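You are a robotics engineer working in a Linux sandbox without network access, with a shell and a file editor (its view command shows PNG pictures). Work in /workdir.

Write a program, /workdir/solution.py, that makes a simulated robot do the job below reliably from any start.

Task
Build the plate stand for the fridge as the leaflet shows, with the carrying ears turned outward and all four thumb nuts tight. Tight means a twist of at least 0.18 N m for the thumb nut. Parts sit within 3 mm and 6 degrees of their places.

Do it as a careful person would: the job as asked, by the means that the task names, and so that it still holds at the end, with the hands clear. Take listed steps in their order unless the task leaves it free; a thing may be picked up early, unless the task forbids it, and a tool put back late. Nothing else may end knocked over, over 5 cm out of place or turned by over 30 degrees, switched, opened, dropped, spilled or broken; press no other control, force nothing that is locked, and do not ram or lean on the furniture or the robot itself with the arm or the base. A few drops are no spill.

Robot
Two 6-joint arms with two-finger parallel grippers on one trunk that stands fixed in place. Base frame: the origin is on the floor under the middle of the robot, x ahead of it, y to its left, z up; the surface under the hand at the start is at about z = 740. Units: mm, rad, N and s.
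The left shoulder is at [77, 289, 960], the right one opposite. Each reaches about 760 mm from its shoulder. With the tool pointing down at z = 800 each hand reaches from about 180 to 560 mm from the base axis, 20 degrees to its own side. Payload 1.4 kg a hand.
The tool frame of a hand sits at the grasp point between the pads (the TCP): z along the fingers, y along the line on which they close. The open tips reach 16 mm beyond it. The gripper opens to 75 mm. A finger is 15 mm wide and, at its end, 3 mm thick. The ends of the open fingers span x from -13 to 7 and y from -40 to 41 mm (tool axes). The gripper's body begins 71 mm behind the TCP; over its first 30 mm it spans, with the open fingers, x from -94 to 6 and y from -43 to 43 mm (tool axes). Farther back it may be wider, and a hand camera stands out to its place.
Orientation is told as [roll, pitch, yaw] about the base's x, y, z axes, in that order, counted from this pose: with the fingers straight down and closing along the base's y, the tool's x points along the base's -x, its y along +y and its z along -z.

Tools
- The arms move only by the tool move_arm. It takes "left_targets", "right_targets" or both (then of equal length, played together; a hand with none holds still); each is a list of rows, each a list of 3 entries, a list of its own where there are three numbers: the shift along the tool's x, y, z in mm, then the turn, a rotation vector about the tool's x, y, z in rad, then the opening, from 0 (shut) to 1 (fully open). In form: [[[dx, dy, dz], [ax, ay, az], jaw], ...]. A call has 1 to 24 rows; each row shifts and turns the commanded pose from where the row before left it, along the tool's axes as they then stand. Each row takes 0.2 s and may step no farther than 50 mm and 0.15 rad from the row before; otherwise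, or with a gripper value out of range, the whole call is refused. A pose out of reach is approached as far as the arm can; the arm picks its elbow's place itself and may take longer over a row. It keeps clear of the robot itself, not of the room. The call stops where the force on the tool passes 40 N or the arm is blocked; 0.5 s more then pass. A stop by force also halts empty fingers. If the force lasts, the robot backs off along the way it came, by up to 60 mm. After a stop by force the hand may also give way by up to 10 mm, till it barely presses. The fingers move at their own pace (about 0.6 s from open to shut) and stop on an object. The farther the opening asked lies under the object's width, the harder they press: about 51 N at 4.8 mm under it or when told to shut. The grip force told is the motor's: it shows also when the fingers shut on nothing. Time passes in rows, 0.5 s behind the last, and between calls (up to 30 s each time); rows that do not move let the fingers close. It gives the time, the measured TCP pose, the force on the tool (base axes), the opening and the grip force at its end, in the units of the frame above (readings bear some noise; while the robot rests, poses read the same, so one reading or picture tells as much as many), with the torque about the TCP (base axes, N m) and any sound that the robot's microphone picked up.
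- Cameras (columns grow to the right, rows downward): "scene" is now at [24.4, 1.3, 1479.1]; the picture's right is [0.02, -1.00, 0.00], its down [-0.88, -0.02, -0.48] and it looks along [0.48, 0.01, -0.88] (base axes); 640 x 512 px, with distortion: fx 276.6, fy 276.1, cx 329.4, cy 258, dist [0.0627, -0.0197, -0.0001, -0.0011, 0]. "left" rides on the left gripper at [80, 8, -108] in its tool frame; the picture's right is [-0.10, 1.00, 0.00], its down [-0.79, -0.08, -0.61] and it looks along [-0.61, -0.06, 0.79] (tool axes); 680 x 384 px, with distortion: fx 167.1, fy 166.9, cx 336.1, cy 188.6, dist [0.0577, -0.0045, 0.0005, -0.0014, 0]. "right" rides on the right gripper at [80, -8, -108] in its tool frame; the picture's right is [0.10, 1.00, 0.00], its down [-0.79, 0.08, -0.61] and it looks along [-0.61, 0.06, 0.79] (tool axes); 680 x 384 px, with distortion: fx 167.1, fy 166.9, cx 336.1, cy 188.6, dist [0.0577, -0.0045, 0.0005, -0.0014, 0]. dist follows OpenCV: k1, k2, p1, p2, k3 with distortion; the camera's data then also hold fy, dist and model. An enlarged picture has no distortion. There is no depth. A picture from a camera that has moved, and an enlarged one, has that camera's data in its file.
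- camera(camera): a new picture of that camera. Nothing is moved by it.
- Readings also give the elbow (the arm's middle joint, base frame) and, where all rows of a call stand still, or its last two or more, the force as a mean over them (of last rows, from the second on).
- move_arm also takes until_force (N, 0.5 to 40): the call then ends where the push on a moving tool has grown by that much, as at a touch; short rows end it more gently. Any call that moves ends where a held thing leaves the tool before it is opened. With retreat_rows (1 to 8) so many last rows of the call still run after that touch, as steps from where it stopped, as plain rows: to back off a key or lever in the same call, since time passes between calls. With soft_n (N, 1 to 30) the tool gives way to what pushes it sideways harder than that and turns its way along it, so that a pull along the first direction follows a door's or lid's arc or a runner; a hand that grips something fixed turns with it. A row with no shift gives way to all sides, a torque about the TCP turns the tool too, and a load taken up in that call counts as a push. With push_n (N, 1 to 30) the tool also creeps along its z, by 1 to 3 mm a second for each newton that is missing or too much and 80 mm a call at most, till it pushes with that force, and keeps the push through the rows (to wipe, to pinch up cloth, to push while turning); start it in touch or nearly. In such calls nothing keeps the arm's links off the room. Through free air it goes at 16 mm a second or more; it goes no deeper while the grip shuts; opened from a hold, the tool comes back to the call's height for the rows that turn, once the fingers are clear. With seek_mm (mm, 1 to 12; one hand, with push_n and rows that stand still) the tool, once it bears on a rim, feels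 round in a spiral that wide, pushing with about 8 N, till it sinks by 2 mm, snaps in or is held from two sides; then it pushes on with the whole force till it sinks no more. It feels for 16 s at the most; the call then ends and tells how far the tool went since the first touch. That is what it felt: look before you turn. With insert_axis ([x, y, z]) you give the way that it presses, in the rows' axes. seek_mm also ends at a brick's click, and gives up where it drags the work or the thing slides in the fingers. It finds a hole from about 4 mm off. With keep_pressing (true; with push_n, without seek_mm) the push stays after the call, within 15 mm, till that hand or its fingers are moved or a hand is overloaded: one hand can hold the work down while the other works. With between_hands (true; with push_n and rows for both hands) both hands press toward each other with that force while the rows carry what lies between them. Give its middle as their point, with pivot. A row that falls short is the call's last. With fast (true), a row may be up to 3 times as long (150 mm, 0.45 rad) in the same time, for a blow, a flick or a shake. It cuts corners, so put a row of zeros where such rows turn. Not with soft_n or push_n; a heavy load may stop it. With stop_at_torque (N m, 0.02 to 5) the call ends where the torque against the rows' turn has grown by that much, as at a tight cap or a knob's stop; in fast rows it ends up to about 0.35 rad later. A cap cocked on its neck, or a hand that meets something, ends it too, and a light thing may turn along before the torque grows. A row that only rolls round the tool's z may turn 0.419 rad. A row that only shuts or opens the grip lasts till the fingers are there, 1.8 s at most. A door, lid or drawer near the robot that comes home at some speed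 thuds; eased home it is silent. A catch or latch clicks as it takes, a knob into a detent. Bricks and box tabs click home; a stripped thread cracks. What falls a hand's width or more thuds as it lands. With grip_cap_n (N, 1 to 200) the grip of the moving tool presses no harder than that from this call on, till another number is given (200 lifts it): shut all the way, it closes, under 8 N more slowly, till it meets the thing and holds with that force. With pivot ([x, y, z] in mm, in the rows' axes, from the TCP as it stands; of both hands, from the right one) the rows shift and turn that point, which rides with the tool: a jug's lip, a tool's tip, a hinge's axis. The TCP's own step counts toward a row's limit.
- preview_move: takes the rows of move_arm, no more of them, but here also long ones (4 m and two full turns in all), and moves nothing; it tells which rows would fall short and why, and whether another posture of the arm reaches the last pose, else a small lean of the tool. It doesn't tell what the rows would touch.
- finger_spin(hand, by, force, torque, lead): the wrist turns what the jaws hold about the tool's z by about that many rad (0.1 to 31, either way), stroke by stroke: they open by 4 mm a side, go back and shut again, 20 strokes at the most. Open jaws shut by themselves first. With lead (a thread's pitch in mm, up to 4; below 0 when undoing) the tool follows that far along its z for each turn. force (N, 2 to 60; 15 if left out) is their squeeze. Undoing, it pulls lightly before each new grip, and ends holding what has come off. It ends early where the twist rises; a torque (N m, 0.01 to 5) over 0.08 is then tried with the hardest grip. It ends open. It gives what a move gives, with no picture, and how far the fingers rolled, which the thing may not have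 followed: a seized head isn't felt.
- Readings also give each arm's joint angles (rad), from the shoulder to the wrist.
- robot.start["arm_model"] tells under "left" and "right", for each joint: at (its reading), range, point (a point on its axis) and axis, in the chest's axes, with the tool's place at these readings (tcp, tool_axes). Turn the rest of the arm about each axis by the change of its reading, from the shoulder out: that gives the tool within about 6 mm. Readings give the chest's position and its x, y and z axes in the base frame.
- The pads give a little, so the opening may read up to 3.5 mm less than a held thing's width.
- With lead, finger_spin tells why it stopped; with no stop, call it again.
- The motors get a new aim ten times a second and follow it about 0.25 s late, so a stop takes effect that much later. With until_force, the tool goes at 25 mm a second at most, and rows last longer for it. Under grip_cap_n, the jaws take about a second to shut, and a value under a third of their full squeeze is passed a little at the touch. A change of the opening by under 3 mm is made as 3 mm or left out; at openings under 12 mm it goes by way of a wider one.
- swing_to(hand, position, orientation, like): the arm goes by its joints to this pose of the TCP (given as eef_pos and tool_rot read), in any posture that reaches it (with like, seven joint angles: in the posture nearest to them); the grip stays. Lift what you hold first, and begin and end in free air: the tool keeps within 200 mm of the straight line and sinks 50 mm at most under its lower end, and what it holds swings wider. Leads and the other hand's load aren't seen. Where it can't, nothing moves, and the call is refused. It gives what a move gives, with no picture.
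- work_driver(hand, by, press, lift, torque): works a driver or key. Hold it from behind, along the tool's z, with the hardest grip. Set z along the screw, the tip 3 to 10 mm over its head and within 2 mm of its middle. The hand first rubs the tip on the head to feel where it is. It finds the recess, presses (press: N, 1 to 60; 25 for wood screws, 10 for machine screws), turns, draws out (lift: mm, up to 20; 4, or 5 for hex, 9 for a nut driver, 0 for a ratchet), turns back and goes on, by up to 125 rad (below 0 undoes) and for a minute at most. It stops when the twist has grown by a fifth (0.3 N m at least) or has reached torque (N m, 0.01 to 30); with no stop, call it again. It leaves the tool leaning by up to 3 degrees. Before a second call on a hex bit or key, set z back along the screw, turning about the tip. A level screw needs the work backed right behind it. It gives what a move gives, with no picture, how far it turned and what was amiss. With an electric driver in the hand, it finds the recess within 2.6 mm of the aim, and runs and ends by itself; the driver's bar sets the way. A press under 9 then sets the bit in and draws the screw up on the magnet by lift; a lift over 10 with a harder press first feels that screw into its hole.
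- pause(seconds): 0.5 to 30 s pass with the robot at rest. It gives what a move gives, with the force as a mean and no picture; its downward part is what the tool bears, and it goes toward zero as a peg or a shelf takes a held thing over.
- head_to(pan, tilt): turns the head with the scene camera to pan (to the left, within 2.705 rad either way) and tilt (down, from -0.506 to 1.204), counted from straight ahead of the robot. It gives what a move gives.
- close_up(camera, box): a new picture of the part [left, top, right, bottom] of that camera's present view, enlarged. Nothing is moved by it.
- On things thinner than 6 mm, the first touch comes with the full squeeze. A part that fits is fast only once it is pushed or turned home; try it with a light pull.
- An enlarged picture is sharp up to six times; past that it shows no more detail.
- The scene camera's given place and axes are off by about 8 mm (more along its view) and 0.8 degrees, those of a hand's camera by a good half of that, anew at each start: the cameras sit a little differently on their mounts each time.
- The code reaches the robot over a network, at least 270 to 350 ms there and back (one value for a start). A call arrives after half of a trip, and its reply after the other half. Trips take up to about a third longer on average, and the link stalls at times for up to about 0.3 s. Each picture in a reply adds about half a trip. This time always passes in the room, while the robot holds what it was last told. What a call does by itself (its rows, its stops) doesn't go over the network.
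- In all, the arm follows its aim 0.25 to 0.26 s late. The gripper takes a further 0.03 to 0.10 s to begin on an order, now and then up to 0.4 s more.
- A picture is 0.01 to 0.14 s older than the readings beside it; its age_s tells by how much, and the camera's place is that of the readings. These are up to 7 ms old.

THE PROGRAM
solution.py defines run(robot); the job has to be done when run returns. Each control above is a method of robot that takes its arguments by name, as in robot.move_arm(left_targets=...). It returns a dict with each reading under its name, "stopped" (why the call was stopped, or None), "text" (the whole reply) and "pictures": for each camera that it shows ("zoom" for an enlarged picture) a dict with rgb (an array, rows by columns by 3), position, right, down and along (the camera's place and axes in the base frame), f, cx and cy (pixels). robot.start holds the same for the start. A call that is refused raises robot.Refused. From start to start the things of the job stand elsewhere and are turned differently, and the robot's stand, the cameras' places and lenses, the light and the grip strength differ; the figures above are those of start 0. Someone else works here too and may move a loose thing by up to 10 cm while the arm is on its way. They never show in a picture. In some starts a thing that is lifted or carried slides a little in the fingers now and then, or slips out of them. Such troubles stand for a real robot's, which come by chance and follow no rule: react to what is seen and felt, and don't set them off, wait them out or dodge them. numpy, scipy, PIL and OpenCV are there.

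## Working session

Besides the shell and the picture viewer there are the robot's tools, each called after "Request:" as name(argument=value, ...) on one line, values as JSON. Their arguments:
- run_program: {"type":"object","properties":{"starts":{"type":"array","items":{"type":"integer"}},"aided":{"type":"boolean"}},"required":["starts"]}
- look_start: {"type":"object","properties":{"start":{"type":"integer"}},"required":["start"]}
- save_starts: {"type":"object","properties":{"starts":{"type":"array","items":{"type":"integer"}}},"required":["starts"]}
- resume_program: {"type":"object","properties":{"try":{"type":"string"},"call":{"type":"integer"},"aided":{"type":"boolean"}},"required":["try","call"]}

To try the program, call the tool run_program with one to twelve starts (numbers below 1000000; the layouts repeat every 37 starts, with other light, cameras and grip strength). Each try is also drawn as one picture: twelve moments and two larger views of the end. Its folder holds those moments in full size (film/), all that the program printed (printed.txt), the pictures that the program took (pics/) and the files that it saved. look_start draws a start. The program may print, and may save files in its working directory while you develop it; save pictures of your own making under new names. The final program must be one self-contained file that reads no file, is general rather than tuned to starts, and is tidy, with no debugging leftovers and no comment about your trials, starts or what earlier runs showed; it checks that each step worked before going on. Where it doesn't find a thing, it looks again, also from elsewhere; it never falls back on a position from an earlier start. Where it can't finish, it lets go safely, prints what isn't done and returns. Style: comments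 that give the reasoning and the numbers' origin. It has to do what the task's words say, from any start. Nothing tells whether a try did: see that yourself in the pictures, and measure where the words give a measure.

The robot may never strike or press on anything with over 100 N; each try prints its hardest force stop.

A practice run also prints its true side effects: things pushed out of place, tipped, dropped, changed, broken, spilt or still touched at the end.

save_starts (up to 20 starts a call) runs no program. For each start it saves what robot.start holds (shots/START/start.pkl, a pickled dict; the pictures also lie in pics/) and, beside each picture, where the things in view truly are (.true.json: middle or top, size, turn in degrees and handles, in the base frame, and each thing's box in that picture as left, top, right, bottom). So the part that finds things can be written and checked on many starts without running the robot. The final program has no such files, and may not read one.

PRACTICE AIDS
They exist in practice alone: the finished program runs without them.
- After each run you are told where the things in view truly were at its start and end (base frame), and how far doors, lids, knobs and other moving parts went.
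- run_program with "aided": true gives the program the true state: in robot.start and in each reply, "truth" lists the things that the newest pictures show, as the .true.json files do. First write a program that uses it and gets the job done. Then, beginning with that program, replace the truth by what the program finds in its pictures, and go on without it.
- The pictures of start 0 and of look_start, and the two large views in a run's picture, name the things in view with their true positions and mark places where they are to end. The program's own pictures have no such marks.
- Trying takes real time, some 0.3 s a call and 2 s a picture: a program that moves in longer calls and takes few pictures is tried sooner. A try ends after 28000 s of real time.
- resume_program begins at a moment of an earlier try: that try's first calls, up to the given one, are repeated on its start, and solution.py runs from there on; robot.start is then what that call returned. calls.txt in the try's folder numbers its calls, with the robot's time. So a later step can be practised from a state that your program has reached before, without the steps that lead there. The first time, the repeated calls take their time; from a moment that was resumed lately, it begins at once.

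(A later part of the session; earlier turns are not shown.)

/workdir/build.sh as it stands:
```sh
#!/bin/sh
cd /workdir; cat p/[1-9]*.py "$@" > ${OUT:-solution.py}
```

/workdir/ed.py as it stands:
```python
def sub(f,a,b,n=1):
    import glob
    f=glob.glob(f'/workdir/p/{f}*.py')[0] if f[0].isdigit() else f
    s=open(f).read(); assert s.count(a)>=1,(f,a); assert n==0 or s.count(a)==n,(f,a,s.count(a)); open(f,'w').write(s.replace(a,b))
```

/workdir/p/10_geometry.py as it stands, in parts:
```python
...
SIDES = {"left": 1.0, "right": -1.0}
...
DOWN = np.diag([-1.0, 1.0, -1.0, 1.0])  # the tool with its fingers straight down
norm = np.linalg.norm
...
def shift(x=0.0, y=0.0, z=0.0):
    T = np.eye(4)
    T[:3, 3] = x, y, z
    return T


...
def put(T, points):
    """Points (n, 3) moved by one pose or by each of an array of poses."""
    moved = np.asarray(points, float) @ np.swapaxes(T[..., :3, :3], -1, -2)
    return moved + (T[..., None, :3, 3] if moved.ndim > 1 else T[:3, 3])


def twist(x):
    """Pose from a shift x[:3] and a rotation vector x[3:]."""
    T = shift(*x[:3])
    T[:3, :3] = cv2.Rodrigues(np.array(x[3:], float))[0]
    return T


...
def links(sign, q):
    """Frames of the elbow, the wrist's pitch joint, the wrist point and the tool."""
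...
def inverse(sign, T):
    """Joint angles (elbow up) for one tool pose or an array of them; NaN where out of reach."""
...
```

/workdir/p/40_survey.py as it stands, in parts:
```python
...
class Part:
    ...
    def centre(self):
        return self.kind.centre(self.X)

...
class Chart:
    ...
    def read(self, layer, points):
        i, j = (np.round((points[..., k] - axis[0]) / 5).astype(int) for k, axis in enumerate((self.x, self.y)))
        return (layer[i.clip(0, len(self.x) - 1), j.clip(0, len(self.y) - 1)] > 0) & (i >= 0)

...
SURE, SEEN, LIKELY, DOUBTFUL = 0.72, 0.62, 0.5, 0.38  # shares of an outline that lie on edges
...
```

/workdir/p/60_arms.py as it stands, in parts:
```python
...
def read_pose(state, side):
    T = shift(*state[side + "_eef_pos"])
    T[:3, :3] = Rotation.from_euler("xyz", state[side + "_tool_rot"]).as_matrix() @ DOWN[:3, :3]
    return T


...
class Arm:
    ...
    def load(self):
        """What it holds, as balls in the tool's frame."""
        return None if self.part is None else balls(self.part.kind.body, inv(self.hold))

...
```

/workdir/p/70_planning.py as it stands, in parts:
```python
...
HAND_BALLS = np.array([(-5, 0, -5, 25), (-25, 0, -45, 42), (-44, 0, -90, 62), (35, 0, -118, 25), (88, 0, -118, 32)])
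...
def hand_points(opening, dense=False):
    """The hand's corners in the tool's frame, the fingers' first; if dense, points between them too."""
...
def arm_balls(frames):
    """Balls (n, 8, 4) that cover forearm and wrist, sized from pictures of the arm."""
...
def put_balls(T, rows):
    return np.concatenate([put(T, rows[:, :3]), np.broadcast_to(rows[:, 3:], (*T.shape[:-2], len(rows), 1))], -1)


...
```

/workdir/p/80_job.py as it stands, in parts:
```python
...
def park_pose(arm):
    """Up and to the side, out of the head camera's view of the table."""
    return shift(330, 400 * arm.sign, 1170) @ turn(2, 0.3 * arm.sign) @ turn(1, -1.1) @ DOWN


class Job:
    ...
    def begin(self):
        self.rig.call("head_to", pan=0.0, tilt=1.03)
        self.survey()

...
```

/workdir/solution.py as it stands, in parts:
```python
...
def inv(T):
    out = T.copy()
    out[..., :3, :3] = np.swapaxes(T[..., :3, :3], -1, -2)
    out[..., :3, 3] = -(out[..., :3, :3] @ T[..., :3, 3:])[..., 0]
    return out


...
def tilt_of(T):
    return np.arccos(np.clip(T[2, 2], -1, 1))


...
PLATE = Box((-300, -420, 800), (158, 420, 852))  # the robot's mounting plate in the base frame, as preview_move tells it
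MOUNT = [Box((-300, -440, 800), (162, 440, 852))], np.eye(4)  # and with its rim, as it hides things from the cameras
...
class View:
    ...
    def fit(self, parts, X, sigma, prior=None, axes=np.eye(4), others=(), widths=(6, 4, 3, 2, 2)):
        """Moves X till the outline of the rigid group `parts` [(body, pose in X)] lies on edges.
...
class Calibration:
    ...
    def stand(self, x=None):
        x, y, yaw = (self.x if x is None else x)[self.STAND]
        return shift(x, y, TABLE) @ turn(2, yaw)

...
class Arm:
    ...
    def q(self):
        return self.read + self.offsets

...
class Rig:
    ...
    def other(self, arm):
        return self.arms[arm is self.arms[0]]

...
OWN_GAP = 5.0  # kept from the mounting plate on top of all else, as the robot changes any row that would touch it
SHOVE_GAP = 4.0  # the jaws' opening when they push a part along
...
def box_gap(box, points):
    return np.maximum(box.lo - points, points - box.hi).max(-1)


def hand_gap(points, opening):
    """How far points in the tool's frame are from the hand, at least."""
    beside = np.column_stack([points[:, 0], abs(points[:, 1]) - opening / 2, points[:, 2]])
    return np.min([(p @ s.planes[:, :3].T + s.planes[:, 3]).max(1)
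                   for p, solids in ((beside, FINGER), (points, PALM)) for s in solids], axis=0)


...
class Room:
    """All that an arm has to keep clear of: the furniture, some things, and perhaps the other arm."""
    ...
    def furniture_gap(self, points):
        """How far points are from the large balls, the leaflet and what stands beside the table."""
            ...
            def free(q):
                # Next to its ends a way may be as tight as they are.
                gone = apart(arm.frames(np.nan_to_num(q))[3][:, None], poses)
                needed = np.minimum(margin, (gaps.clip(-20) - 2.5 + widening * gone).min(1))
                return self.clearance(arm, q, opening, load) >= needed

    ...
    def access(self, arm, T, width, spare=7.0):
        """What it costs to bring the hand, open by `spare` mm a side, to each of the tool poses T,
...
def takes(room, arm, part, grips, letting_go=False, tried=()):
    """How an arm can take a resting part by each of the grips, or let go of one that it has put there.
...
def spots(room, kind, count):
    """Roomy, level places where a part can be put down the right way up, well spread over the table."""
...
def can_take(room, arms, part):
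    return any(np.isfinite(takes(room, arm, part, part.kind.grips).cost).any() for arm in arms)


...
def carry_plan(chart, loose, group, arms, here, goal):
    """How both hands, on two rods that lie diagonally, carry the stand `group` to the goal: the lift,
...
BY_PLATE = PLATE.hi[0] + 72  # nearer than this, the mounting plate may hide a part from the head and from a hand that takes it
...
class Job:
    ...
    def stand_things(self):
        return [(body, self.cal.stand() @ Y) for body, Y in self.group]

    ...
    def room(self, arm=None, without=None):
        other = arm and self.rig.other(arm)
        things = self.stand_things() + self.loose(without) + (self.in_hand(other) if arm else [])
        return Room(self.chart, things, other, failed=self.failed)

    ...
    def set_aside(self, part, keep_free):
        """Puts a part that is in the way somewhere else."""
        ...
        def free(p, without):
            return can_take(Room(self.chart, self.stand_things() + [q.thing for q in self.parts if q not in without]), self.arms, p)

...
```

```bash
cd /workdir && cat p/60_arms.py
```

```text
# -------------------------------------------------------------------------------------- arms

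FULL = 75.0  # the gripper's widest opening


class Trouble(Exception):
    """A step didn't work. The job looks at the table again and goes on from what it sees."""


# A picture that shows too little can also make a fit fail in its arithmetic.
SETBACKS = (Trouble, ValueError, TypeError, AttributeError, LookupError, ArithmeticError, cv2.error)


def read_pose(state, side):
    T = shift(*state[side + "_eef_pos"])
    T[:3, :3] = Rotation.from_euler("xyz", state[side + "_tool_rot"]).as_matrix() @ DOWN[:3, :3]
    return T


def eased(count):
    """Shares of a way for rows that start and end gently."""
    steps = np.r_[0.5, np.ones(max(0, int(np.ceil(count - 1.2)))), 0.5, 0.2]
    return np.cumsum(steps) / steps.sum()


class Arm:
    """One arm. Its postures are true joint angles: the readings plus the calibration's offsets.

    Friction lets a joint follow only when its command leads by some 10 mrad, and its weight makes
    it sag. So each command is set ahead by both, as learnt from where moves end. Since the joints
    stick and slip, the tool still ends about a millimetre off.
    """

    FRICTION = np.array([0.0055, 0.012, 0.012, 0.012, 0.010, 0.010])
    FINE = np.array([0.0005, 0.0005, 0.0005, 0.001, 0.001, 0.001])  # 0.2 mm at the tool

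    def __init__(self, rig, side):
        self.rig, self.side, self.sign = rig, side, SIDES[side]
        self.friction, self.sag, self.way = self.FRICTION.copy(), np.zeros(6), np.ones(6)
        self.aim, self.in_step = self.read, False  # the command, and whether it is exactly known
        self.jaw = FULL
        self.part = self.grip = self.hold = None  # what it holds, by which Grip, and the tool's pose in it
        self.way_out = None  # where the tool has to go, straight, before it is free to travel

    @property
    def read(self):
        # The pose is told more finely than the joints.
        q = np.delete(self.rig.state[self.side + "_joint angles"], 2)
        fine = inverse(self.sign, read_pose(self.rig.state, self.side))
        return fine if (abs(fine - q) < 0.005).all() else q

    @property
    def offsets(self):
        return self.rig.cal.part(self.side, 1)

    @property
    def q(self):
        return self.read + self.offsets

    @property
    def pose(self):
        return self.rig.cal.tool(self.side, self.read)

    @property
    def opening(self):
        return self.rig.state[self.side + "_opening"]

    @property
    def force(self):
        return norm(self.rig.state[self.side + "_contact_force"])

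    @property
    def torque(self):
        """About the vertical, as it resists a clockwise turn (N m)."""
        return self.rig.state[self.side + "_wrist_torque"][2]

    @property
    def load(self):
        """What it holds, as balls in the tool's frame."""
        return None if self.part is None else balls(self.part.kind.body, inv(self.hold))

    def solve(self, T):
        return inverse(self.sign, inv(self.rig.cal.foot(self.side)) @ T)

    def slack(self, q):
        return slack(q - self.offsets)

    def frames(self, q):
        foot = self.rig.cal.foot(self.side)
        return [foot @ frame for frame in links(self.sign, q)]

    def line(self, T, step=15.0):
        """Postures that take the tool straight to T, at most `step` mm a row."""
        here = self.pose
        way = untwist(inv(here) @ T)
        path = self.solve(np.array([here @ twist(s * way) for s in eased(max(norm(way[:3]), 200 * norm(way[3:])) / step)]))
        if np.isnan(path).any():
            raise Trouble(f"the {self.side} hand's way is out of reach")
        return path

    def sweep(self, postures):
        """Rows through the postures by the joints, at most 40 mm or 0.13 rad each."""
        path = []
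        for a, b in zip([self.q, *postures], postures):
            T = forward(self.sign, a + np.linspace(0, 1, 9)[:, None] * (b - a))
            steps = np.array([untwist(step) for step in inv(T[:-1]) @ T[1:]])
            count = 8 * max(norm(steps[:, :3], axis=1).max() / 40, norm(steps[:, 3:], axis=1).max() / 0.13)
            path.extend(a + eased(count)[:, None] * (b - a))

    def commands(self, path):
        """Commands for a path, each joint ahead by its lag; and which joints end it in a good slide."""
        out, at, run = [self.aim], self.read, np.zeros(6)
        for q in path - self.offsets:
            moving = abs(q - at) > self.FINE
            way = np.where(moving, np.sign(q - at), self.way)
            run = run * (way == self.way) + moving * abs(q - at)
            at, self.way = np.where(moving, q, at), way
            out.append(np.where(moving, q + self.sag + way * self.friction, out[-1]).clip(LOW, HIGH))
        return np.array(out), run > 0.01

    def has_strayed(self):
        """In free air, whether it lies farther from its command than friction allows."""
        return (abs(self.aim - self.read - self.sag) > self.friction + 0.018).any()

    def learn(self, sliding):
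        surprise = sliding * np.clip(self.aim - self.read - self.sag - self.way * self.friction, -0.008, 0.008)
        self.sag += 0.35 * surprise
        self.friction += 0.08 * self.way * surprise


class Rig:
    """The robot: its arms, its cameras and their calibration."""

    def __init__(self, robot):
        self.robot, self.state = robot, dict(robot.start)
        self.lenses = robot.start["pictures"]
        self.cal = Calibration({side: inv(read_pose(self.state, side)) @ frame_of(self.lenses[side]) for side in SIDES}, None)
        self.whites = {name: table_colour(picture["rgb"]) for name, picture in self.lenses.items()}
        self.arms = [Arm(self, side) for side in SIDES]

    def other(self, arm):
        return self.arms[arm is self.arms[0]]

    def call(self, tool, **arguments):
        try:
            reply = getattr(self.robot, tool)(**arguments)
        except self.robot.Refused as refusal:
            raise Trouble(f"a call was refused: {refusal}") from refusal
        self.state.update(reply)
        return reply

    def get_in_step(self, arm):
        """Rows count from the last command. Where that isn't known, one absolute move sets it."""
        if not arm.in_step:
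            aim = arm.read + arm.sag
            T = forward(arm.sign, aim)
            # If it is refused, the learnt lags make up for the difference till the next try.
            with contextlib.suppress(Trouble):
                self.call("swing_to", hand=arm.side, position=T[:3, 3].tolist(), like=np.insert(aim, 2, 0).tolist(),
                          orientation=Rotation.from_matrix((T @ DOWN)[:3, :3]).as_euler("xyz").tolist())
                arm.aim, arm.in_step = aim, True

    def send(self, commands, jaws=None, **options):
        """Plays joint commands {arm: (n, 6)}, the present one first, as rows of move_arm.

        `jaws` are the openings on the way to each further command, if they change.
        """
        # Long steps are cut up, alike for both arms, to keep under 50 mm and 0.15 rad a row (if fast, 3 times that).
        pieces, stride = 1, 3 if options.get("fast") else 1
        for arm, c in commands.items():
            T = forward(arm.sign, c)
            steps = np.array([untwist(step) for step in inv(T[:-1]) @ T[1:]])
            pieces = np.maximum(pieces, np.maximum(norm(steps[:, :3], axis=1) / 47, norm(steps[:, 3:], axis=1) / 0.145) / stride)
        marks = np.r_[0, np.concatenate([i + np.arange(1, n + 1) / n for i, n in enumerate(np.ceil(pieces))])]
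        commands = {arm: np.column_stack([np.interp(marks, range(len(c)), j) for j in c.T]) for arm, c in commands.items()}
        for first in range(0, len(marks) - 1, 24):
            for arm, c in commands.items():
                T = forward(arm.sign, c[first:first + 25])
                options[arm.side + "_targets"] = rows = []
                for x, mark in zip(map(untwist, inv(T[:-1]) @ T[1:]), marks[first:]):
                    if jaws is not None:
                        arm.jaw = float(jaws[min(int(mark), len(jaws) - 1)])
                    rows.append([x[:3].tolist(), x[3:].tolist(), arm.jaw / FULL])
            stopped = self.call("move_arm", **options)["stopped"]
            for arm, c in commands.items():
                arm.aim, arm.in_step = (arm.read, False) if stopped else (c[first:first + 25][-1], arm.in_step)
            if stopped:
                raise Trouble(f"a move was stopped: {stopped}")

    def follow(self, paths, free=False, **options):
        """Moves arms along paths {arm: postures} of equal length; `free` says that they end in free air."""
        plans = {arm: arm.commands(path) for arm, path in paths.items()}
        self.send({arm: np.vstack([c, c[-1]]) for arm, (c, _) in plans.items()}, **options)
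        for arm, (_, sliding) in plans.items():
            if free and arm.has_strayed():
                # The robot has changed a row, to keep clear of itself; the next rows would count from elsewhere.
                arm.in_step = False
                self.get_in_step(arm)
                self.follow({arm: arm.sweep(paths[arm][-1:])})
            else:
                arm.learn(sliding & free)

    def set_jaws(self, openings, squeeze=200):
        for arm, opening in openings.items():
            arm.jaw = float(np.clip(opening, 0, FULL))
        self.send({arm: np.array([arm.aim] * 2) for arm in openings}, grip_cap_n=squeeze)

    def overview(self):
        """The table in three enlarged pictures of the head camera: x from 160 to 830, y to 700 either way."""
        lens = self.lenses["scene"]
        tiles = []
        for middle in (-0.56, 0, 0.56):
            box = lens["f"] * np.array([middle - 0.42, -0.3, middle + 0.42, 0.372]) + [lens["cx"], lens["cy"]] * 2
            tiles.append(self.snap("scene", box))
        if self.cal.head is None:
            self.cal.head = frame_of(tiles[0])
        return mosaic(tiles)

    def scene_view(self, picture):
        hands = [thing for arm in self.arms for thing in hand_at(arm.pose, arm.opening)]
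        return View(picture, self.cal.camera("scene"), self.whites["scene"], [MOUNT, *hands])

    def snap(self, camera, box):
        """An enlarged picture of a box, which is pushed inside the camera's view if need be."""
        size = np.array(self.lenses[camera]["rgb"].shape[1::-1])
        extent = np.minimum(np.subtract(box[2:], box[:2]), size)
        corner = np.clip(box[:2], 0, size - extent)
        return self.call("close_up", camera=camera, box=np.r_[corner, corner + extent].round(2).tolist())["pictures"]["zoom"]

    def hand_view(self, arm, picture):
        return View(picture, self.cal.camera(arm.side, arm.read), self.whites[arm.side], hand_at(arm.pose, arm.opening))

    def look(self, arm, points, narrowest=150):
        """An enlarged view, from a hand's camera, of as many of the points as it can show."""
        lens = self.lenses[arm.side]
        size = np.array(lens["rgb"].shape[1::-1])
        local = put(inv(self.cal.camera(arm.side, arm.read)), points)
        flat = (local[:, :2] / np.maximum(local[:, 2:], 10)).clip(-1.05, 1.05)
        half = max(narrowest / 2, ((np.ptp(flat, axis=0) * lens["f"] / 2 + 8) * size[0] / size).max()) * size / size[0]
        middle = (flat.min(0) + flat.max(0)) / 2
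        middle = middle * (1 + lens["dist"][0] * middle @ middle) * lens["f"] + [lens["cx"], lens["cy"]]
        return self.hand_view(arm, self.snap(arm.side, np.r_[middle - half, middle + half]))
```

```bash
cd /workdir && export OMP_NUM_THREADS=1 && cat t_begin.py | head -60; ls shots | sort -n | tr '\n' ' '; awk 'length>130 {print FILENAME":"FNR": "length}' p/[1-9]*.py
```

```text
exec(open('/workdir/dev.py').read())
S={int(f.split('/')[1]):pickle.load(open(f,'rb')) for f in glob.glob('shots/*/start.pkl')}
def ext(sign,q):
    fr=links(sign,q); b=np.concatenate([arm_balls(fr),put_balls(fr[3],HAND_BALLS)],-2); return (sign*b[...,1]+b[...,3]).max(-1)
def low(sign,q): return put(forward(sign,q),hand_points(75))[...,2].min(-1)
class A: pass
for n,s in sorted(S.items()):
  for side,sign in SIDES.items():
    q=np.delete(s[side+'_joint angles'],2); a=A(); a.sign=sign; park=inverse(sign,park_pose(a))
    out=[]
    for lim in (-9,-0.2,0):
        q1=q.copy(); q1[0]=max(q[0],lim); P=forward(sign,q1); T=turn(1,-0.4)@P; T[:3,3]=P[:3,3]+(30,0,50)
        w=[q,q1,inverse(sign,T),park]; path=np.vstack([np.linspace(a,b,20) for a,b in zip(w,w[1:])]); out+=[int(ext(sign,path).max()),int(low(sign,path).min()),round(float(slack(path).min()),2)]
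    if q[0]<0.15: print(n,side,np.int32(s[side+'_eef_pos']),'q1 %.2f start %d park %d'%(q[0],ext(sign,q),ext(sign,park)),out, pickle.load(open(f'lay/{n%37}.pkl','rb'))[0]['sides'] if os.path.exists(f'lay/{n%37}.pkl') else '')
0 1 2 3 4 5 6 7 8 9 10 11 12 13 14 15 16 17 18 19 57 58 59 60 61 62 63 64 65 66 67 68 69 70 71 72 73 110 p/20_shapes.py:161: 153
p/20_shapes.py:241: 150
p/20_shapes.py:242: 132
p/20_shapes.py:243: 145
p/20_shapes.py:248: 131
p/20_shapes.py:251: 145
p/20_shapes.py:252: 145
p/20_shapes.py:253: 141
p/40_survey.py:77: 131
p/40_survey.py:192: 136
p/40_survey.py:198: 138
p/40_survey.py:251: 139
p/40_survey.py:258: 135
p/50_calibration.py:117: 131
p/50_calibration.py:121: 143
p/70_planning.py:59: 134
p/70_planning.py:61: 131
p/70_planning.py:183: 139
p/70_planning.py:354: 141
p/70_planning.py:411: 133
p/70_planning.py:421: 135
p/70_planning.py:424: 132
p/70_planning.py:428: 139
p/70_planning.py:442: 135
p/70_planning.py:453: 132
p/70_planning.py:454: 149
p/70_planning.py:522: 133
p/70_planning.py:587: 141
p/80_job.py:165: 131
p/80_job.py:174: 135
p/80_job.py:193: 138
p/80_job.py:227: 132
p/80_job.py:320: 132
p/80_job.py:528: 132
p/80_job.py:530: 132
p/80_job.py:549: 134
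```

```bash
cd /workdir && export OMP_NUM_THREADS=1 && timeout 400 python t_flow.py 36 2>&1 | tail -5 | cut -c1-900
```

```text
A thumb nut is tight, with a twist of 1.00 N m or more.
A thumb nut is tight, with a twist of 1.00 N m or more.
A thumb nut is tight, with a twist of 1.00 N m or more.
A thumb nut is tight, with a twist of 1.00 N m or more.
36 t134 rows5019  vp32 vp33 riR14 shR27v60 shR25v12 shR60v12 shR75v36 baL0x0 baL11x20 loR15 loR14 loR40 loR50 baL11x0 baL25lx0 eaL0 eaR54 thR0[1.2] thR0[1.1] thR14>(480,0,740) thL0[0.8] thR75>(275,65,915) thL0[1.2]
```

```bash
cd /workdir && export OMP_NUM_THREADS=1 && cat > t_park.py <<'EOF'
exec(open('/workdir/dev.py').read())
class Fake:
    class Refused(Exception): pass
    def __init__(s,n):
        s.start=pickle.load(open(f'shots/{n}/start.pkl','rb')); s.T={side:read_pose(s.start,side) for side in SIDES}; s.path={side:[] for side in SIDES}; s.n=0
    def reply(s):
        out={'stopped':None}
        for side,T in s.T.items():
            out[side+'_eef_pos']=T[:3,3]; out[side+'_tool_rot']=Rotation.from_matrix((T@DOWN)[:3,:3]).as_euler('xyz'); out[side+'_joint angles']=np.insert(inverse(SIDES[side],T),2,0)
        return out
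    def swing_to(s,hand,position,orientation,like):
        T=shift(*position); T[:3,:3]=Rotation.from_euler('xyz',orientation).as_matrix()@DOWN[:3,:3]; s.T[hand]=T; return s.reply()
    def head_to(s,**k): return s.reply()
    def move_arm(s,**k):
        for side in SIDES:
            rows=k.get(side+'_targets',[]); assert len(rows)<=24
            for d,a,j in rows:
                assert norm(d)<=50 and norm(a)<=0.15 and 0<=j<=1,(d,a,j)
                s.T[side]=s.T[side]@twist(np.r_[d,a]); s.path[side].append(s.T[side]); s.n+=1
        return s.reply()
    def close_up(s,**k): raise StopIteration
def ext(sign,q):
    fr=links(sign,q); b=np.concatenate([arm_balls(fr),put_balls(fr[3],HAND_BALLS)],-2); return (sign*b[...,1]+b[...,3]).max(-1)
for n in sorted(int(f) for f in os.listdir('shots')):
    r=Fake(n); j=Job(r)
    try: j.begin()
    except StopIteration: pass
    print(n,r.n,[(int(norm((a.pose-park_pose(a))[:3,3])),int(ext(a.sign,inverse(a.sign,np.array(r.path[a.side]))).max()),int(ext(a.sign,np.delete(r.start[a.side+'_joint angles'],2))),int(put(np.array(r.path[a.side]),hand_points(75))[...,2].min()),int(r.start[a.side+'_eef_pos'][2])) for a in j.arms])
EOF
python t_park.py; for f in 20 40 50 70 80; do awk 'length>130 {print FILENAME":"FNR": "$0}' p/${f}_*.py; done
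```

```text
0 39 [(1, 443, 280, 951, 967), (1, 443, 323, 1000, 1017)]
1 39 [(1, 443, 259, 985, 1001), (1, 443, 371, 951, 968)]
2 38 [(1, 443, 323, 973, 990), (1, 443, 296, 951, 967)]
3 46 [(1, 443, 264, 988, 1004), (10, 567, 582, 951, 967)]
4 46 [(1, 443, 272, 951, 968), (1, 575, 591, 1012, 1028)]
5 40 [(1, 443, 277, 951, 968), (1, 443, 333, 990, 1006)]
6 38 [(1, 443, 313, 985, 1001), (1, 443, 311, 982, 999)]
7 35 [(1, 444, 451, 950, 967), (10, 443, 359, 951, 967)]
8 37 [(1, 443, 306, 985, 1002), (1, 443, 323, 977, 994)]
9 41 [(1, 443, 264, 951, 967), (1, 443, 326, 950, 967)]
10 47 [(1, 443, 257, 952, 969), (10, 574, 589, 953, 969)]
11 38 [(1, 443, 319, 951, 968), (1, 443, 294, 951, 968)]
12 39 [(1, 443, 289, 952, 969), (1, 443, 313, 951, 968)]
13 39 [(1, 443, 315, 989, 1006), (1, 443, 303, 951, 968)]
14 39 [(1, 443, 269, 952, 969), (1, 443, 366, 951, 968)]
15 40 [(1, 443, 294, 952, 968), (1, 443, 292, 951, 968)]
16 39 [(1, 443, 282, 951, 968), (1, 443, 329, 989, 1006)]
17 40 [(10, 506, 524, 949, 965), (1, 443, 313, 985, 1002)]
18 37 [(1, 443, 308, 951, 968), (1, 443, 327, 988, 1004)]
19 39 [(1, 443, 323, 951, 967), (1, 443, 285, 951, 968)]
57 42 [(1, 443, 288, 952, 969), (1, 542, 559, 987, 1003)]
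58 39 [(1, 443, 313, 950, 966), (1, 443, 304, 950, 967)]
59 40 [(1, 443, 318, 951, 968), (1, 443, 277, 951, 967)]
60 39 [(1, 443, 296, 975, 991), (1, 443, 333, 993, 1009)]
61 40 [(1, 443, 254, 951, 968), (1, 443, 337, 1014, 1031)]
62 39 [(1, 443, 285, 951, 968), (1, 443, 318, 951, 968)]
63 40 [(1, 443, 315, 950, 967), (10, 508, 527, 949, 965)]
64 42 [(1, 443, 289, 951, 967), (1, 547, 565, 988, 1005)]
65 37 [(1, 443, 303, 996, 1013), (1, 443, 314, 951, 967)]
66 39 [(1, 443, 291, 951, 968), (1, 443, 307, 951, 968)]
67 38 [(1, 443, 308, 998, 1014), (1, 443, 321, 985, 1001)]
68 38 [(1, 443, 295, 950, 967), (1, 443, 327, 974, 991)]
69 41 [(10, 484, 507, 948, 965), (10, 543, 560, 950, 966)]
70 39 [(1, 443, 331, 951, 967), (1, 443, 287, 952, 969)]
71 43 [(1, 443, 280, 951, 967), (10, 547, 564, 950, 967)]
72 40 [(1, 443, 284, 951, 968), (1, 443, 313, 951, 968)]
73 41 [(1, 443, 303, 951, 968), (1, 516, 535, 1001, 1018)]
110 40 [(1, 443, 305, 951, 968), (1, 516, 535, 1005, 1022)]
p/20_shapes.py:161:     take lean and skew out as they shut, so `held` is the tool's pose from then on. Only a `final` grip can put the part in its place. A part that rights
p/20_shapes.py:241:               for skew, lean in ((20, 0), (-20, 0), (20, 9), (-20, -9), (35, 0), (-35, 0), (35, 5), (-35, -5), (45, 0), (-45, 0), (45, 5), (-45, -5))]
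p/20_shapes.py:242:            + [Grip((x, y, z), width, pitch, lean, side, cost=abs(x) / 100) for x in (65, -65, 95, -95) for pitch in (-25, 0, 20, 42)
p/20_shapes.py:243:               for y, z, width, side, leans in ((0, 1.5, 24, 180, (0, 10, -10)), (-5, 5, 10, 90, (0,)), (5, 5, 10, -90, (0,))) for lean in leans],
p/20_shapes.py:248:            [Grip((x, 10, z), 44, pitch, side=side, yaw=yaw, cost=abs(x) / 24) for yaw in (0, 180) for pitch in (-20, 0, 15, 28, 40)
p/20_shapes.py:251:            + [Grip((0, 10, 9), 44, pitch, lean * np.cos(np.radians(yaw)), yaw=yaw) for yaw in (0, 180) for pitch in (0, 20) for lean in (10, 18)]
p/20_shapes.py:252:            + [Grip((0, 25, 7), 48, pitch, lean, yaw=yaw, cost=1) for yaw in (90, -90) for pitch in (-25, 0, 20, 40, 55) for lean in (0, 10, -10)]
p/20_shapes.py:253:            + [Grip((x, 0, 6), 24, pitch, yaw=yaw, cost=2, final=False) for yaw in (0, 180) for pitch in (-25, 0, 20, 40) for x in (42, -42)],
p/40_survey.py:77:         self.edge = 5 + self.x[(self.x < 280) & (shown.sum(1) > 8) & ((shown & wood).sum(1) < 0.2 * shown.sum(1))].max(initial=105)
p/40_survey.py:192:                     guesses = [kind.resting(R, np.zeros(2), TABLE + (BOARD_TOP if board[seed[::-1]] else 6)) for R in kind.rests[which]]
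p/40_survey.py:198:                     needed = DOUBTFUL if best is None else best.good + 0.12 * (best.kind is kind and (kind.round or tilt_of(fit.X) > 1.2))
p/40_survey.py:251:     return max((view.fit([(kind.body, np.eye(4))], start, sigma, X, tool, [MOUNT], (12, 9, 6, 4, 3, 2, 2)) for start in starts), key=worth)
p/40_survey.py:258:     fits = [view.fit([(kind.body, np.eye(4))], start, (5, 5, 5, 0.04, 0.04, 0.04), X, others=others, widths=(14, 11, 8, 6, 4, 3, 2, 2))
p/50_calibration.py:117:         fit = max([fit] + [refined(start, widths) for start in starts for widths in ((8,), (16, 12, 10, 8))], key=lambda f: f.good)
p/50_calibration.py:121:         fit = max([fit] + [refined(start @ tilt, (10, 8)) for start in (fit.X, starts[0], starts[-1]) for tilt in tilts], key=lambda f: f.good)
p/70_planning.py:59:     edges = T[near, None, :3, 3] * (0, 1, 0) + [(PLATE.hi[0], y, z) for y in range(-144, 145, 12) for z in (PLATE.lo[2], PLATE.hi[2])]
p/70_planning.py:61:     gap[near] = np.minimum(box_gap(PLATE, corners).min(1), hand_gap(edges.reshape(-1, 3), opening).reshape(edges.shape[:2]).min(1))
p/70_planning.py:183:         gap = np.min([(distance - self.small[nearest, 3]).min(-1), self.furniture_gap(centres), box_gap(PLATE, centres) - OWN_GAP], axis=0)
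p/70_planning.py:354:     return Choice(cost + room.reluctance(X @ np.array([grip.held for grip in grips])), part=X, tool=T, before=before, clear=clear, drop=drop)
p/70_planning.py:411:         self.cost = {arm: np.min([fits(room, arm, kind, stand, place, kind.grips).cost for place in places], axis=0) for arm in arms}
p/70_planning.py:421:                 self.cost = {arm: np.min([cost, *(d[arm] + r for d, r in zip(down, rest))], axis=0) for arm, cost in self.cost.items()}
p/70_planning.py:424:             self.cost = {arm: np.minimum(self.cost[arm], self.HAND_OVER + self.cost[arm.rig.other(arm)].min()) for arm in self.arms}
p/70_planning.py:428:         places = (place for place in spots(self.room, self.kind, 80) if np.isfinite(takes(self.room, holder, place, [grip], True).cost[0]))
p/70_planning.py:442:     X = np.concatenate([shift(x, y, z) @ turns @ shift(*-kind.middle) for x in (330, 430) for y in (-70, 0, 70) for z in (1010, 1090)])
p/70_planning.py:453:             gap = min(hand_gap(put(inv(a) @ b @ shift(z=-back), hand_points(wide + 10, True)), narrow).min() for back in (0, 12, 30)
p/70_planning.py:454:                       for a, b, narrow, wide in ((giver.hold, hold, giver.grip.width, grip.width), (hold, giver.hold, grip.width, giver.grip.width)))
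p/70_planning.py:522:                 (start, before), (end, after) = at_start.access(arm, free[0], SHOVE_GAP, 0), room.access(arm, free[-1], SHOVE_GAP, 0)
p/70_planning.py:587:     lift = next((h for h in (18, 45, 100) if room.ball_gap(put_balls(carried(here, goal, h, np.linspace(0, 1, 19)), core)).min() > 12), None)
p/80_job.py:165:         """Finds what the head camera doesn't show well, and frees what lies by the mounting plate, before the stand comes near."""
p/80_job.py:174:             caught = [p for p in self.parts if p.close and p.centre[0] < BY_PLATE and not can_take(Room(self.chart, []), self.arms, p)]
p/80_job.py:193:         fit = view.fit(self.group[:1], fit.X, (1, 1, 1, 0.002, 0.002, 0.002), inv(moved) @ self.cal.stand(), others=others, widths=(2, 2))
p/80_job.py:227:             other, grip = max(((find_held(view, kind, tool, grip.held), grip) for grip in kind.grips), key=lambda o: o[0].explained)
p/80_job.py:320:                 plan = carry_plan(self.chart, [p.thing for p in self.parts if p not in blockers], self.group, self.arms, here, goal)
p/80_job.py:528:             return can_take(Room(self.chart, self.stand_things() + [q.thing for q in self.parts if q not in without]), self.arms, p)
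p/80_job.py:530:         near = sorted((p for p in self.parts if 0 < norm(p.centre - part.centre) < 280), key=lambda p: norm(p.centre - part.centre))
p/80_job.py:549:                 return self.set_aside(blocker, [(part.kind.body, shift(x, y) @ part.X) for x in (-180, -90, 0) for y in (-60, 0, 60)])
```

```bash
cd /workdir && cp -r p p_bak10 && ./build.sh && cp solution.py tmp/before_wrap.py && sed -n 155,166p p/20_shapes.py && sed -n 232,256p p/20_shapes.py && sed -n 249,260p p/40_survey.py && sed -n 450,456p p/70_planning.py && cat ed.py
```

```text
class Grip:
    """A way to hold a part: the tool's pose in the part's frame, and the width that is held.

    The pads' middle, 7 mm short of the tips, comes to `point`; the jaws close along the part's
    y, turned by `yaw`. `pitch` tips the tool about that line (above 0: the camera goes down).
    `side` (180: from below) and `lean` tip it the other way, and `skew` adds to the yaw. The jaws
    take lean and skew out as they shut, so `held` is the tool's pose from then on. Only a `final` grip can put the part in its place. A part that rights
    itself may be put down `settle` degrees aslant; `release` is its pose then, counted from
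    that in which it comes to rest.
    """

    def __init__(self, point, width, pitch=0, lean=0, side=0, yaw=0, skew=0, cost=0.0, final=True, settle=0):
LONG = sleeve("long sleeve", 78, "black")
BAR = Kind("bar", [Box((-135, -12, 0), (135, 12, 10), "wood", [(x, 0, HOLE) for x in (ROD_X, -ROD_X)]),
                   Box((-55, -7, 10), (55, 7, 11), "green")],
           turn(2, around(2)), [tipped(0, 0, 60)[:30], tipped(0, 27, 60), tipped(0, 180, 60)[:30], tipped(0, 90, 60)],
           [Grip((x, 0, 8.5), 24, pitch, lean, cost=abs(x) / 50, final=abs(x) < 60)
            for x in (0, 20, -20, 55, -55, 95, -95) for pitch in (-25, -12, 0, 12, 25, 42)
            for lean in ((0, 7, -7, 14, -14) if abs(x) != 20 else (0,))]
           # Far off, the hand only reaches with its fingers pointing outward.
           + [Grip((x, 0, 8.5), 24, 42, lean, skew=skew, final=False) for x in (0, 55, -55, 85, -85, 118, -118)
              for skew, lean in ((20, 0), (-20, 0), (20, 9), (-20, -9), (35, 0), (-35, 0), (35, 5), (-35, -5), (45, 0), (-45, 0), (45, 5), (-45, -5))]
           + [Grip((x, y, z), width, pitch, lean, side, cost=abs(x) / 100) for x in (65, -65, 95, -95) for pitch in (-25, 0, 20, 42)
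              for y, z, width, side, leans in ((0, 1.5, 24, 180, (0, 10, -10)), (-5, 5, 10, 90, (0,)), (5, 5, 10, -90, (0,))) for lean in leans],
           [(ROD_X, 0), (-ROD_X, 0)])
EAR = Kind("ear", [Box((-57, -12, 0), (57, 12, 4), "green", [(x, 0, HOLE) for x in (ROD_Y, -ROD_Y)]),
                   Box((-24, 12, 0), (24, 28.3, 4), "green"), Box((-24, 28.3, 0), (24, 32, 15.5), "green")],
           [np.eye(4)], [tipped(0, 0, 36), tipped(0, 15, 36) + tipped(0, -15, 36), tipped(0, 164, 36)],
           [Grip((x, 10, z), 44, pitch, side=side, yaw=yaw, cost=abs(x) / 24) for yaw in (0, 180) for pitch in (-20, 0, 15, 28, 40)
            for x, z, side in ((0, 6, 0), (12, 6, 0), (-12, 6, 0), (14, -3, 180), (-14, -3, 180))]
           # Where the hand has no room for these: leaning away from its lip, by the lip's ends, or by one end of its strip.
           + [Grip((0, 10, 9), 44, pitch, lean * np.cos(np.radians(yaw)), yaw=yaw) for yaw in (0, 180) for pitch in (0, 20) for lean in (10, 18)]
           + [Grip((0, 25, 7), 48, pitch, lean, yaw=yaw, cost=1) for yaw in (90, -90) for pitch in (-25, 0, 20, 40, 55) for lean in (0, 10, -10)]
           + [Grip((x, 0, 6), 24, pitch, yaw=yaw, cost=2, final=False) for yaw in (0, 180) for pitch in (-25, 0, 20, 40) for x in (42, -42)],
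           [(ROD_Y, 0), (-ROD_Y, 0)])
NUT = Kind("thumb nut", [Tube(5.3, 15, 13.5, 4.35, "steel"), Tube(0, 5.3, 7.5, 4.35, "steel", rims=(-1,))],
           turn(2, around(24)),
        return fit.explained - 5 * np.log1p(np.square(moved / (5, 1, 5, 0.015, 0.015, 0.015))).sum()

    return max((view.fit([(kind.body, np.eye(4))], start, sigma, X, tool, [MOUNT], (12, 9, 6, 4, 3, 2, 2)) for start in starts), key=worth)


def find_in_air(view, kind, X, others):
    """A part that the other hand holds out, near X."""
    scale = view.scale(kind.centre(X))
    step = view.slide([(kind.body, X)], int(min(14 * scale, 100)))[1]
    fits = [view.fit([(kind.body, np.eye(4))], start, (5, 5, 5, 0.04, 0.04, 0.04), X, others=others, widths=(14, 11, 8, 6, 4, 3, 2, 2))
            for start in (X, shift(*view.camera[:3, :2] @ step / scale) @ X)]
    return max(fits, key=lambda fit: fit.explained)
        grip = kind.grips[g]
        for hold in kind.same @ grip.pose:
            # Each hand has to be clear of the other, with the open one anywhere on its way in or out.
            gap = min(hand_gap(put(inv(a) @ b @ shift(z=-back), hand_points(wide + 10, True)), narrow).min() for back in (0, 12, 30)
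                      for a, b, narrow, wide in ((giver.hold, hold, giver.grip.width, grip.width), (hold, giver.hold, grip.width, giver.grip.width)))
            if gap > 4 and np.isfinite(onward[g]):
                both = np.minimum(ease, reach(taker, X @ hold))
def sub(f,a,b,n=1):
    import glob
    f=glob.glob(f'/workdir/p/{f}*.py')[0] if f[0].isdigit() else f
    s=open(f).read(); assert s.count(a)>=1,(f,a); assert n==0 or s.count(a)==n,(f,a,s.count(a)); open(f,'w').write(s.replace(a,b))
```

```bash
cd /workdir && cat > wrap.py <<'EOF'
exec(open('ed.py').read())
sub('20','''    take lean and skew out as they shut, so `held` is the tool's pose from then on. Only a `final` grip can put the part in its place. A part that rights
    itself may be put down `settle` degrees aslant; `release` is its pose then, counted from
    that in which it comes to rest.
''','''    take lean and skew out as they shut, so `held` is the tool's pose from then on. Only a `final`
    grip can put the part in its place. A part that rights itself may be put down `settle` degrees
    aslant; `release` is its pose then, counted from that in which it comes to rest.
''')
sub('20','''(20, 9), (-20, -9), (35, 0), (-35, 0), (35, 5), (-35, -5), (45, 0), (-45, 0), (45, 5), (-45, -5))]''','''(20, 9), (-20, -9), (35, 0), (-35, 0), (35, 5), (-35, -5),
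                                 (45, 0), (-45, 0), (45, 5), (-45, -5))]''')
sub('20','''cost=abs(x) / 100) for x in (65, -65, 95, -95) for pitch in (-25, 0, 20, 42)
              for y, z, width, side, leans in ((0, 1.5, 24, 180, (0, 10, -10)), (-5, 5, 10, 90, (0,)), (5, 5, 10, -90, (0,))) for lean in leans],''','''cost=abs(x) / 100)
              for x in (65, -65, 95, -95) for pitch in (-25, 0, 20, 42)
              for y, z, width, side, leans in ((0, 1.5, 24, 180, (0, 10, -10)), (-5, 5, 10, 90, (0,)), (5, 5, 10, -90, (0,)))
              for lean in leans],''')
sub('20','''cost=abs(x) / 24) for yaw in (0, 180) for pitch in (-20, 0, 15, 28, 40)
''','''cost=abs(x) / 24)
            for yaw in (0, 180) for pitch in (-20, 0, 15, 28, 40)
''')
sub('20','''yaw=yaw) for yaw in (0, 180) for pitch in (0, 20) for lean in (10, 18)]''','''yaw=yaw)
              for yaw in (0, 180) for pitch in (0, 20) for lean in (10, 18)]''')
sub('20','''cost=1) for yaw in (90, -90) for pitch''','''cost=1)
              for yaw in (90, -90) for pitch''')
sub('20','''cost=2, final=False) for yaw in (0, 180) for pitch in (-25, 0, 20, 40)''','''cost=2, final=False)
              for yaw in (0, 180) for pitch in (-25, 0, 20, 40)''')
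sub('40','''        self.edge = 5 + self.x[(self.x < 280) & (shown.sum(1) > 8) & ((shown & wood).sum(1) < 0.2 * shown.sum(1))].max(initial=105)''',
'''        off_table = (self.x < 280) & (shown.sum(1) > 8) & ((shown & wood).sum(1) < 0.2 * shown.sum(1))
        self.edge = 5 + self.x[off_table].max(initial=105)''')
sub('40','''else 6)) for R in kind.rests[which]]''','''else 6))
                               for R in kind.rests[which]]''')
sub('40','''                    needed = DOUBTFUL if best is None else best.good + 0.12 * (best.kind is kind and (kind.round or tilt_of(fit.X) > 1.2))''',
'''                    needed = DOUBTFUL if best is None else \\
                        best.good + 0.12 * (best.kind is kind and (kind.round or tilt_of(fit.X) > 1.2))''')
sub('40','''    return max((view.fit([(kind.body, np.eye(4))], start, sigma, X, tool, [MOUNT], (12, 9, 6, 4, 3, 2, 2)) for start in starts), key=worth)''',
'''    return max((view.fit([(kind.body, np.eye(4))], start, sigma, X, tool, [MOUNT], (12, 9, 6, 4, 3, 2, 2))
                for start in starts), key=worth)''')
sub('40','''X, others=others, widths=(14, 11, 8, 6, 4, 3, 2, 2))
''','''X,
                     others=others, widths=(14, 11, 8, 6, 4, 3, 2, 2))
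''')
sub('50','''for widths in ((8,), (16, 12, 10, 8))], key=lambda f: f.good)''','''for widths in ((8,), (16, 12, 10, 8))],
                  key=lambda f: f.good)''')
sub('50','''starts[-1]) for tilt in tilts], key=lambda f: f.good)''','''starts[-1]) for tilt in tilts],
                  key=lambda f: f.good)''')
sub('70','''    edges = T[near, None, :3, 3] * (0, 1, 0) + [(PLATE.hi[0], y, z) for y in range(-144, 145, 12) for z in (PLATE.lo[2], PLATE.hi[2])]''',
'''    edges = T[near, None, :3, 3] * (0, 1, 0) + [(PLATE.hi[0], y, z)
                                                for y in range(-144, 145, 12) for z in (PLATE.lo[2], PLATE.hi[2])]''')
sub('70','''corners).min(1), hand_gap(edges''','''corners).min(1),
                           hand_gap(edges''')
sub('70','''self.furniture_gap(centres), box_gap(PLATE, centres) - OWN_GAP], axis=0)''','''self.furniture_gap(centres),
                      box_gap(PLATE, centres) - OWN_GAP], axis=0)''')
sub('70','''for grip in grips])), part=X, tool=T,''','''for grip in grips])),
                  part=X, tool=T,''')
sub('70','''for place in places], axis=0) for arm in arms}''','''for place in places], axis=0)
                     for arm in arms}''')
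sub('70','''zip(down, rest))], axis=0) for arm, cost''','''zip(down, rest))], axis=0)
                             for arm, cost''')
sub('70','''other(arm)].min()) for arm in self.arms}''','''other(arm)].min())
                         for arm in self.arms}''')
sub('70','''spots(self.room, self.kind, 80) if np.isfinite(takes(self.room, holder''','''spots(self.room, self.kind, 80)
                  if np.isfinite(takes(self.room, holder''')
sub('70','''shift(*-kind.middle) for x in (330, 430)''','''shift(*-kind.middle)
                        for x in (330, 430)''')
sub('70','''narrow).min() for back in (0, 12, 30)
                      for a, b, narrow, wide in ((giver.hold, hold, giver.grip.width, grip.width), (hold,''','''narrow).min()
                      for back in (0, 12, 30)
                      for a, b, narrow, wide in ((giver.hold, hold, giver.grip.width, grip.width),
                                                 (hold,''')
sub('70','''                (start, before), (end, after) = at_start.access(arm, free[0], SHOVE_GAP, 0), room.access(arm, free[-1], SHOVE_GAP, 0)''',
'''                start, before = at_start.access(arm, free[0], SHOVE_GAP, 0)
                end, after = room.access(arm, free[-1], SHOVE_GAP, 0)''')
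sub('70','''(18, 45, 100) if room.ball_gap''','''(18, 45, 100)
                 if room.ball_gap''')
sub('80','''"""Finds what the head camera doesn't show well, and frees what lies by the mounting plate, before the stand comes near."""''','''"""Before the stand comes near: finds what the head camera doesn't show well, and frees what lies by the plate."""''')
sub('80','''p.centre[0] < BY_PLATE and not can_take(Room(self.chart, []), self.arms, p)]''','''p.centre[0] < BY_PLATE
                      and not can_take(Room(self.chart, []), self.arms, p)]''')
sub('80','''inv(moved) @ self.cal.stand(), others=others, widths=(2, 2))''','''inv(moved) @ self.cal.stand(),
                       others=others, widths=(2, 2))''')
sub('80','''for grip in kind.grips), key=lambda o: o[0].explained)''','''for grip in kind.grips),
                              key=lambda o: o[0].explained)''')
sub('80','''                plan = carry_plan(self.chart, [p.thing for p in self.parts if p not in blockers], self.group, self.arms, here, goal)''',
'''                staying = [p.thing for p in self.parts if p not in blockers]
                plan = carry_plan(self.chart, staying, self.group, self.arms, here, goal)''')
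sub('80','''            return can_take(Room(self.chart, self.stand_things() + [q.thing for q in self.parts if q not in without]), self.arms, p)''',
'''            things = self.stand_things() + [q.thing for q in self.parts if q not in without]
            return can_take(Room(self.chart, things), self.arms, p)''')
sub('80','''part.centre) < 280), key=lambda p''','''part.centre) < 280),
                      key=lambda p''')
sub('80','''                return self.set_aside(blocker, [(part.kind.body, shift(x, y) @ part.X) for x in (-180, -90, 0) for y in (-60, 0, 60)])''',
'''                way_in = [(part.kind.body, shift(x, y) @ part.X) for x in (-180, -90, 0) for y in (-60, 0, 60)]
                return self.set_aside(blocker, way_in)''')
EOF
python wrap.py && ./build.sh && python - <<'EOF'
import ast,difflib
a=ast.unparse(ast.parse(open('/workdir/tmp/before_wrap.py').read())).splitlines(); b=ast.unparse(ast.parse(open('/workdir/solution.py').read())).splitlines()
for l in difflib.unified_diff(a,b,n=0,lineterm=''):
    if not l.startswith('@@'): print(l[:220])
EOF
awk 'length>130' solution.py | wc -l; sed -n 68,82p p/40_survey.py; sed -n 1,40p solution.py
```

```text
--- 
+++ 
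-    take lean and skew out as they shut, so `held` is the tool's pose from then on. Only a `final` grip can put the part in its place. A part that rights
-    itself may be put down `settle` degrees aslant; `release` is its pose then, counted from
-    that in which it comes to rest.
+    take lean and skew out as they shut, so `held` is the tool's pose from then on. Only a `final`
+    grip can put the part in its place. A part that rights itself may be put down `settle` degrees
+    aslant; `release` is its pose then, counted from that in which it comes to rest.
-        self.edge = 5 + self.x[(self.x < 280) & (shown.sum(1) > 8) & ((shown & wood).sum(1) < 0.2 * shown.sum(1))].max(initial=105)
+        off_table = (self.x < 280) & (shown.sum(1) > 8) & ((shown & wood).sum(1) < 0.2 * shown.sum(1))
+        self.edge = 5 + self.x[off_table].max(initial=105)
-                (start, before), (end, after) = (at_start.access(arm, free[0], SHOVE_GAP, 0), room.access(arm, free[-1], SHOVE_GAP, 0))
+                start, before = at_start.access(arm, free[0], SHOVE_GAP, 0)
+                end, after = room.access(arm, free[-1], SHOVE_GAP, 0)
-        """Finds what the head camera doesn't show well, and frees what lies by the mounting plate, before the stand comes near."""
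+        """Before the stand comes near: finds what the head camera doesn't show well, and frees what lies by the plate."""
-                plan = carry_plan(self.chart, [p.thing for p in self.parts if p not in blockers], self.group, self.arms, here, goal)
+                staying = [p.thing for p in self.parts if p not in blockers]
+                plan = carry_plan(self.chart, staying, self.group, self.arms, here, goal)
-            return can_take(Room(self.chart, self.stand_things() + [q.thing for q in self.parts if q not in without]), self.arms, p)
+            things = self.stand_things() + [q.thing for q in self.parts if q not in without]
+            return can_take(Room(self.chart, things), self.arms, p)
-                return self.set_aside(blocker, [(part.kind.body, shift(x, y) @ part.X) for x in (-180, -90, 0) for y in (-60, 0, 60)])
+                way_in = [(part.kind.body, shift(x, y) @ part.X) for x in (-180, -90, 0) for y in (-60, 0, 60)]
+                return self.set_aside(blocker, way_in)
0
        wood = morph(layer(view.colours["wood"], TABLE), cv2.MORPH_OPEN, 3, 3)
        # The table is 1.2 m wide; what else is orange stands beside it.
        deep = wood.sum(0) > 25
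        middle = self.y[np.convolve(deep, np.ones(240), "same").argmax()]
        self.sides = self.y[deep & (abs(self.y - middle) < 630)][[0, -1]]
        across = (self.y >= self.sides[0]) & (self.y <= self.sides[1])
        self.table = np.uint8(np.outer((self.x >= self.x[wood.sum(1) > 40][0]) & (self.x < 800), across))
        # Unless its near edge shows beside the mounting plate, it goes on out of the picture and under the plate.
        shown = layer(np.ones_like(view.colours["wood"]), TABLE) * (across & (abs(self.y) > 530))
        off_table = (self.x < 280) & (shown.sum(1) > 8) & ((shown & wood).sum(1) < 0.2 * shown.sum(1))
        self.edge = 5 + self.x[off_table].max(initial=105)
        inner = morph(self.table, cv2.MORPH_ERODE, 1, 9)
        # The leaflet is the one large white thing; the near edge of its outline is where it stands.
        white = layer(view.colours["white"] * bare, TABLE) & inner & (self.x > 500)[:, None]
        self.leaflet = None
"""Builds the plate stand: ring, short sleeves, bars, long sleeves, bars, ears, thumb nuts.

Parts are found by fitting their outlines in the pictures. A small planner picks arm and grip
for each of them, with a stop to change the grip where no single one will do. Just over its
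place, the part and the stand are measured in the same hand picture, so that the arm's own
errors drop out. Units are mm, rad and N; a pose is a 4 x 4 matrix.
"""
import contextlib
import copy
import functools
import itertools

import cv2
import numpy as np
from scipy.sparse.csgraph import dijkstra
from scipy.spatial import ConvexHull, cKDTree
from scipy.spatial.transform import Rotation

# ---------------------------------------------------------------------------------- geometry

TABLE = 740.0
SIDES = {"left": 1.0, "right": -1.0}
UP = np.array([0.0, 0.0, 1.0])
DOWN = np.diag([-1.0, 1.0, -1.0, 1.0])  # the tool with its fingers straight down
norm = np.linalg.norm


def unit(v):
    return np.asarray(v, float) / norm(v, axis=-1, keepdims=True)


def shift(x=0.0, y=0.0, z=0.0):
    T = np.eye(4)
    T[:3, 3] = x, y, z
    return T


def turn(axis, angle):
    """Turn about coordinate axis 0, 1 or 2; an array of angles gives an array of poses."""
    angle = np.asarray(angle, float)
```

```bash
cd /workdir && export OMP_NUM_THREADS=1 && ./build.sh && python -c "import solution; print(solution.run)" && python t_park.py | tail -1 && grep -nE "pickle|open\(|savez|imwrite|truth" solution.py; pgrep -fa python | head; cp -r p p_bak11; cp solution.py tmp/solution_B.py
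```

```text
<function run at 0x7fa3f8336ac0>
110 40 [(1, 443, 305, 951, 968), (1, 516, 535, 1005, 1022)]
```

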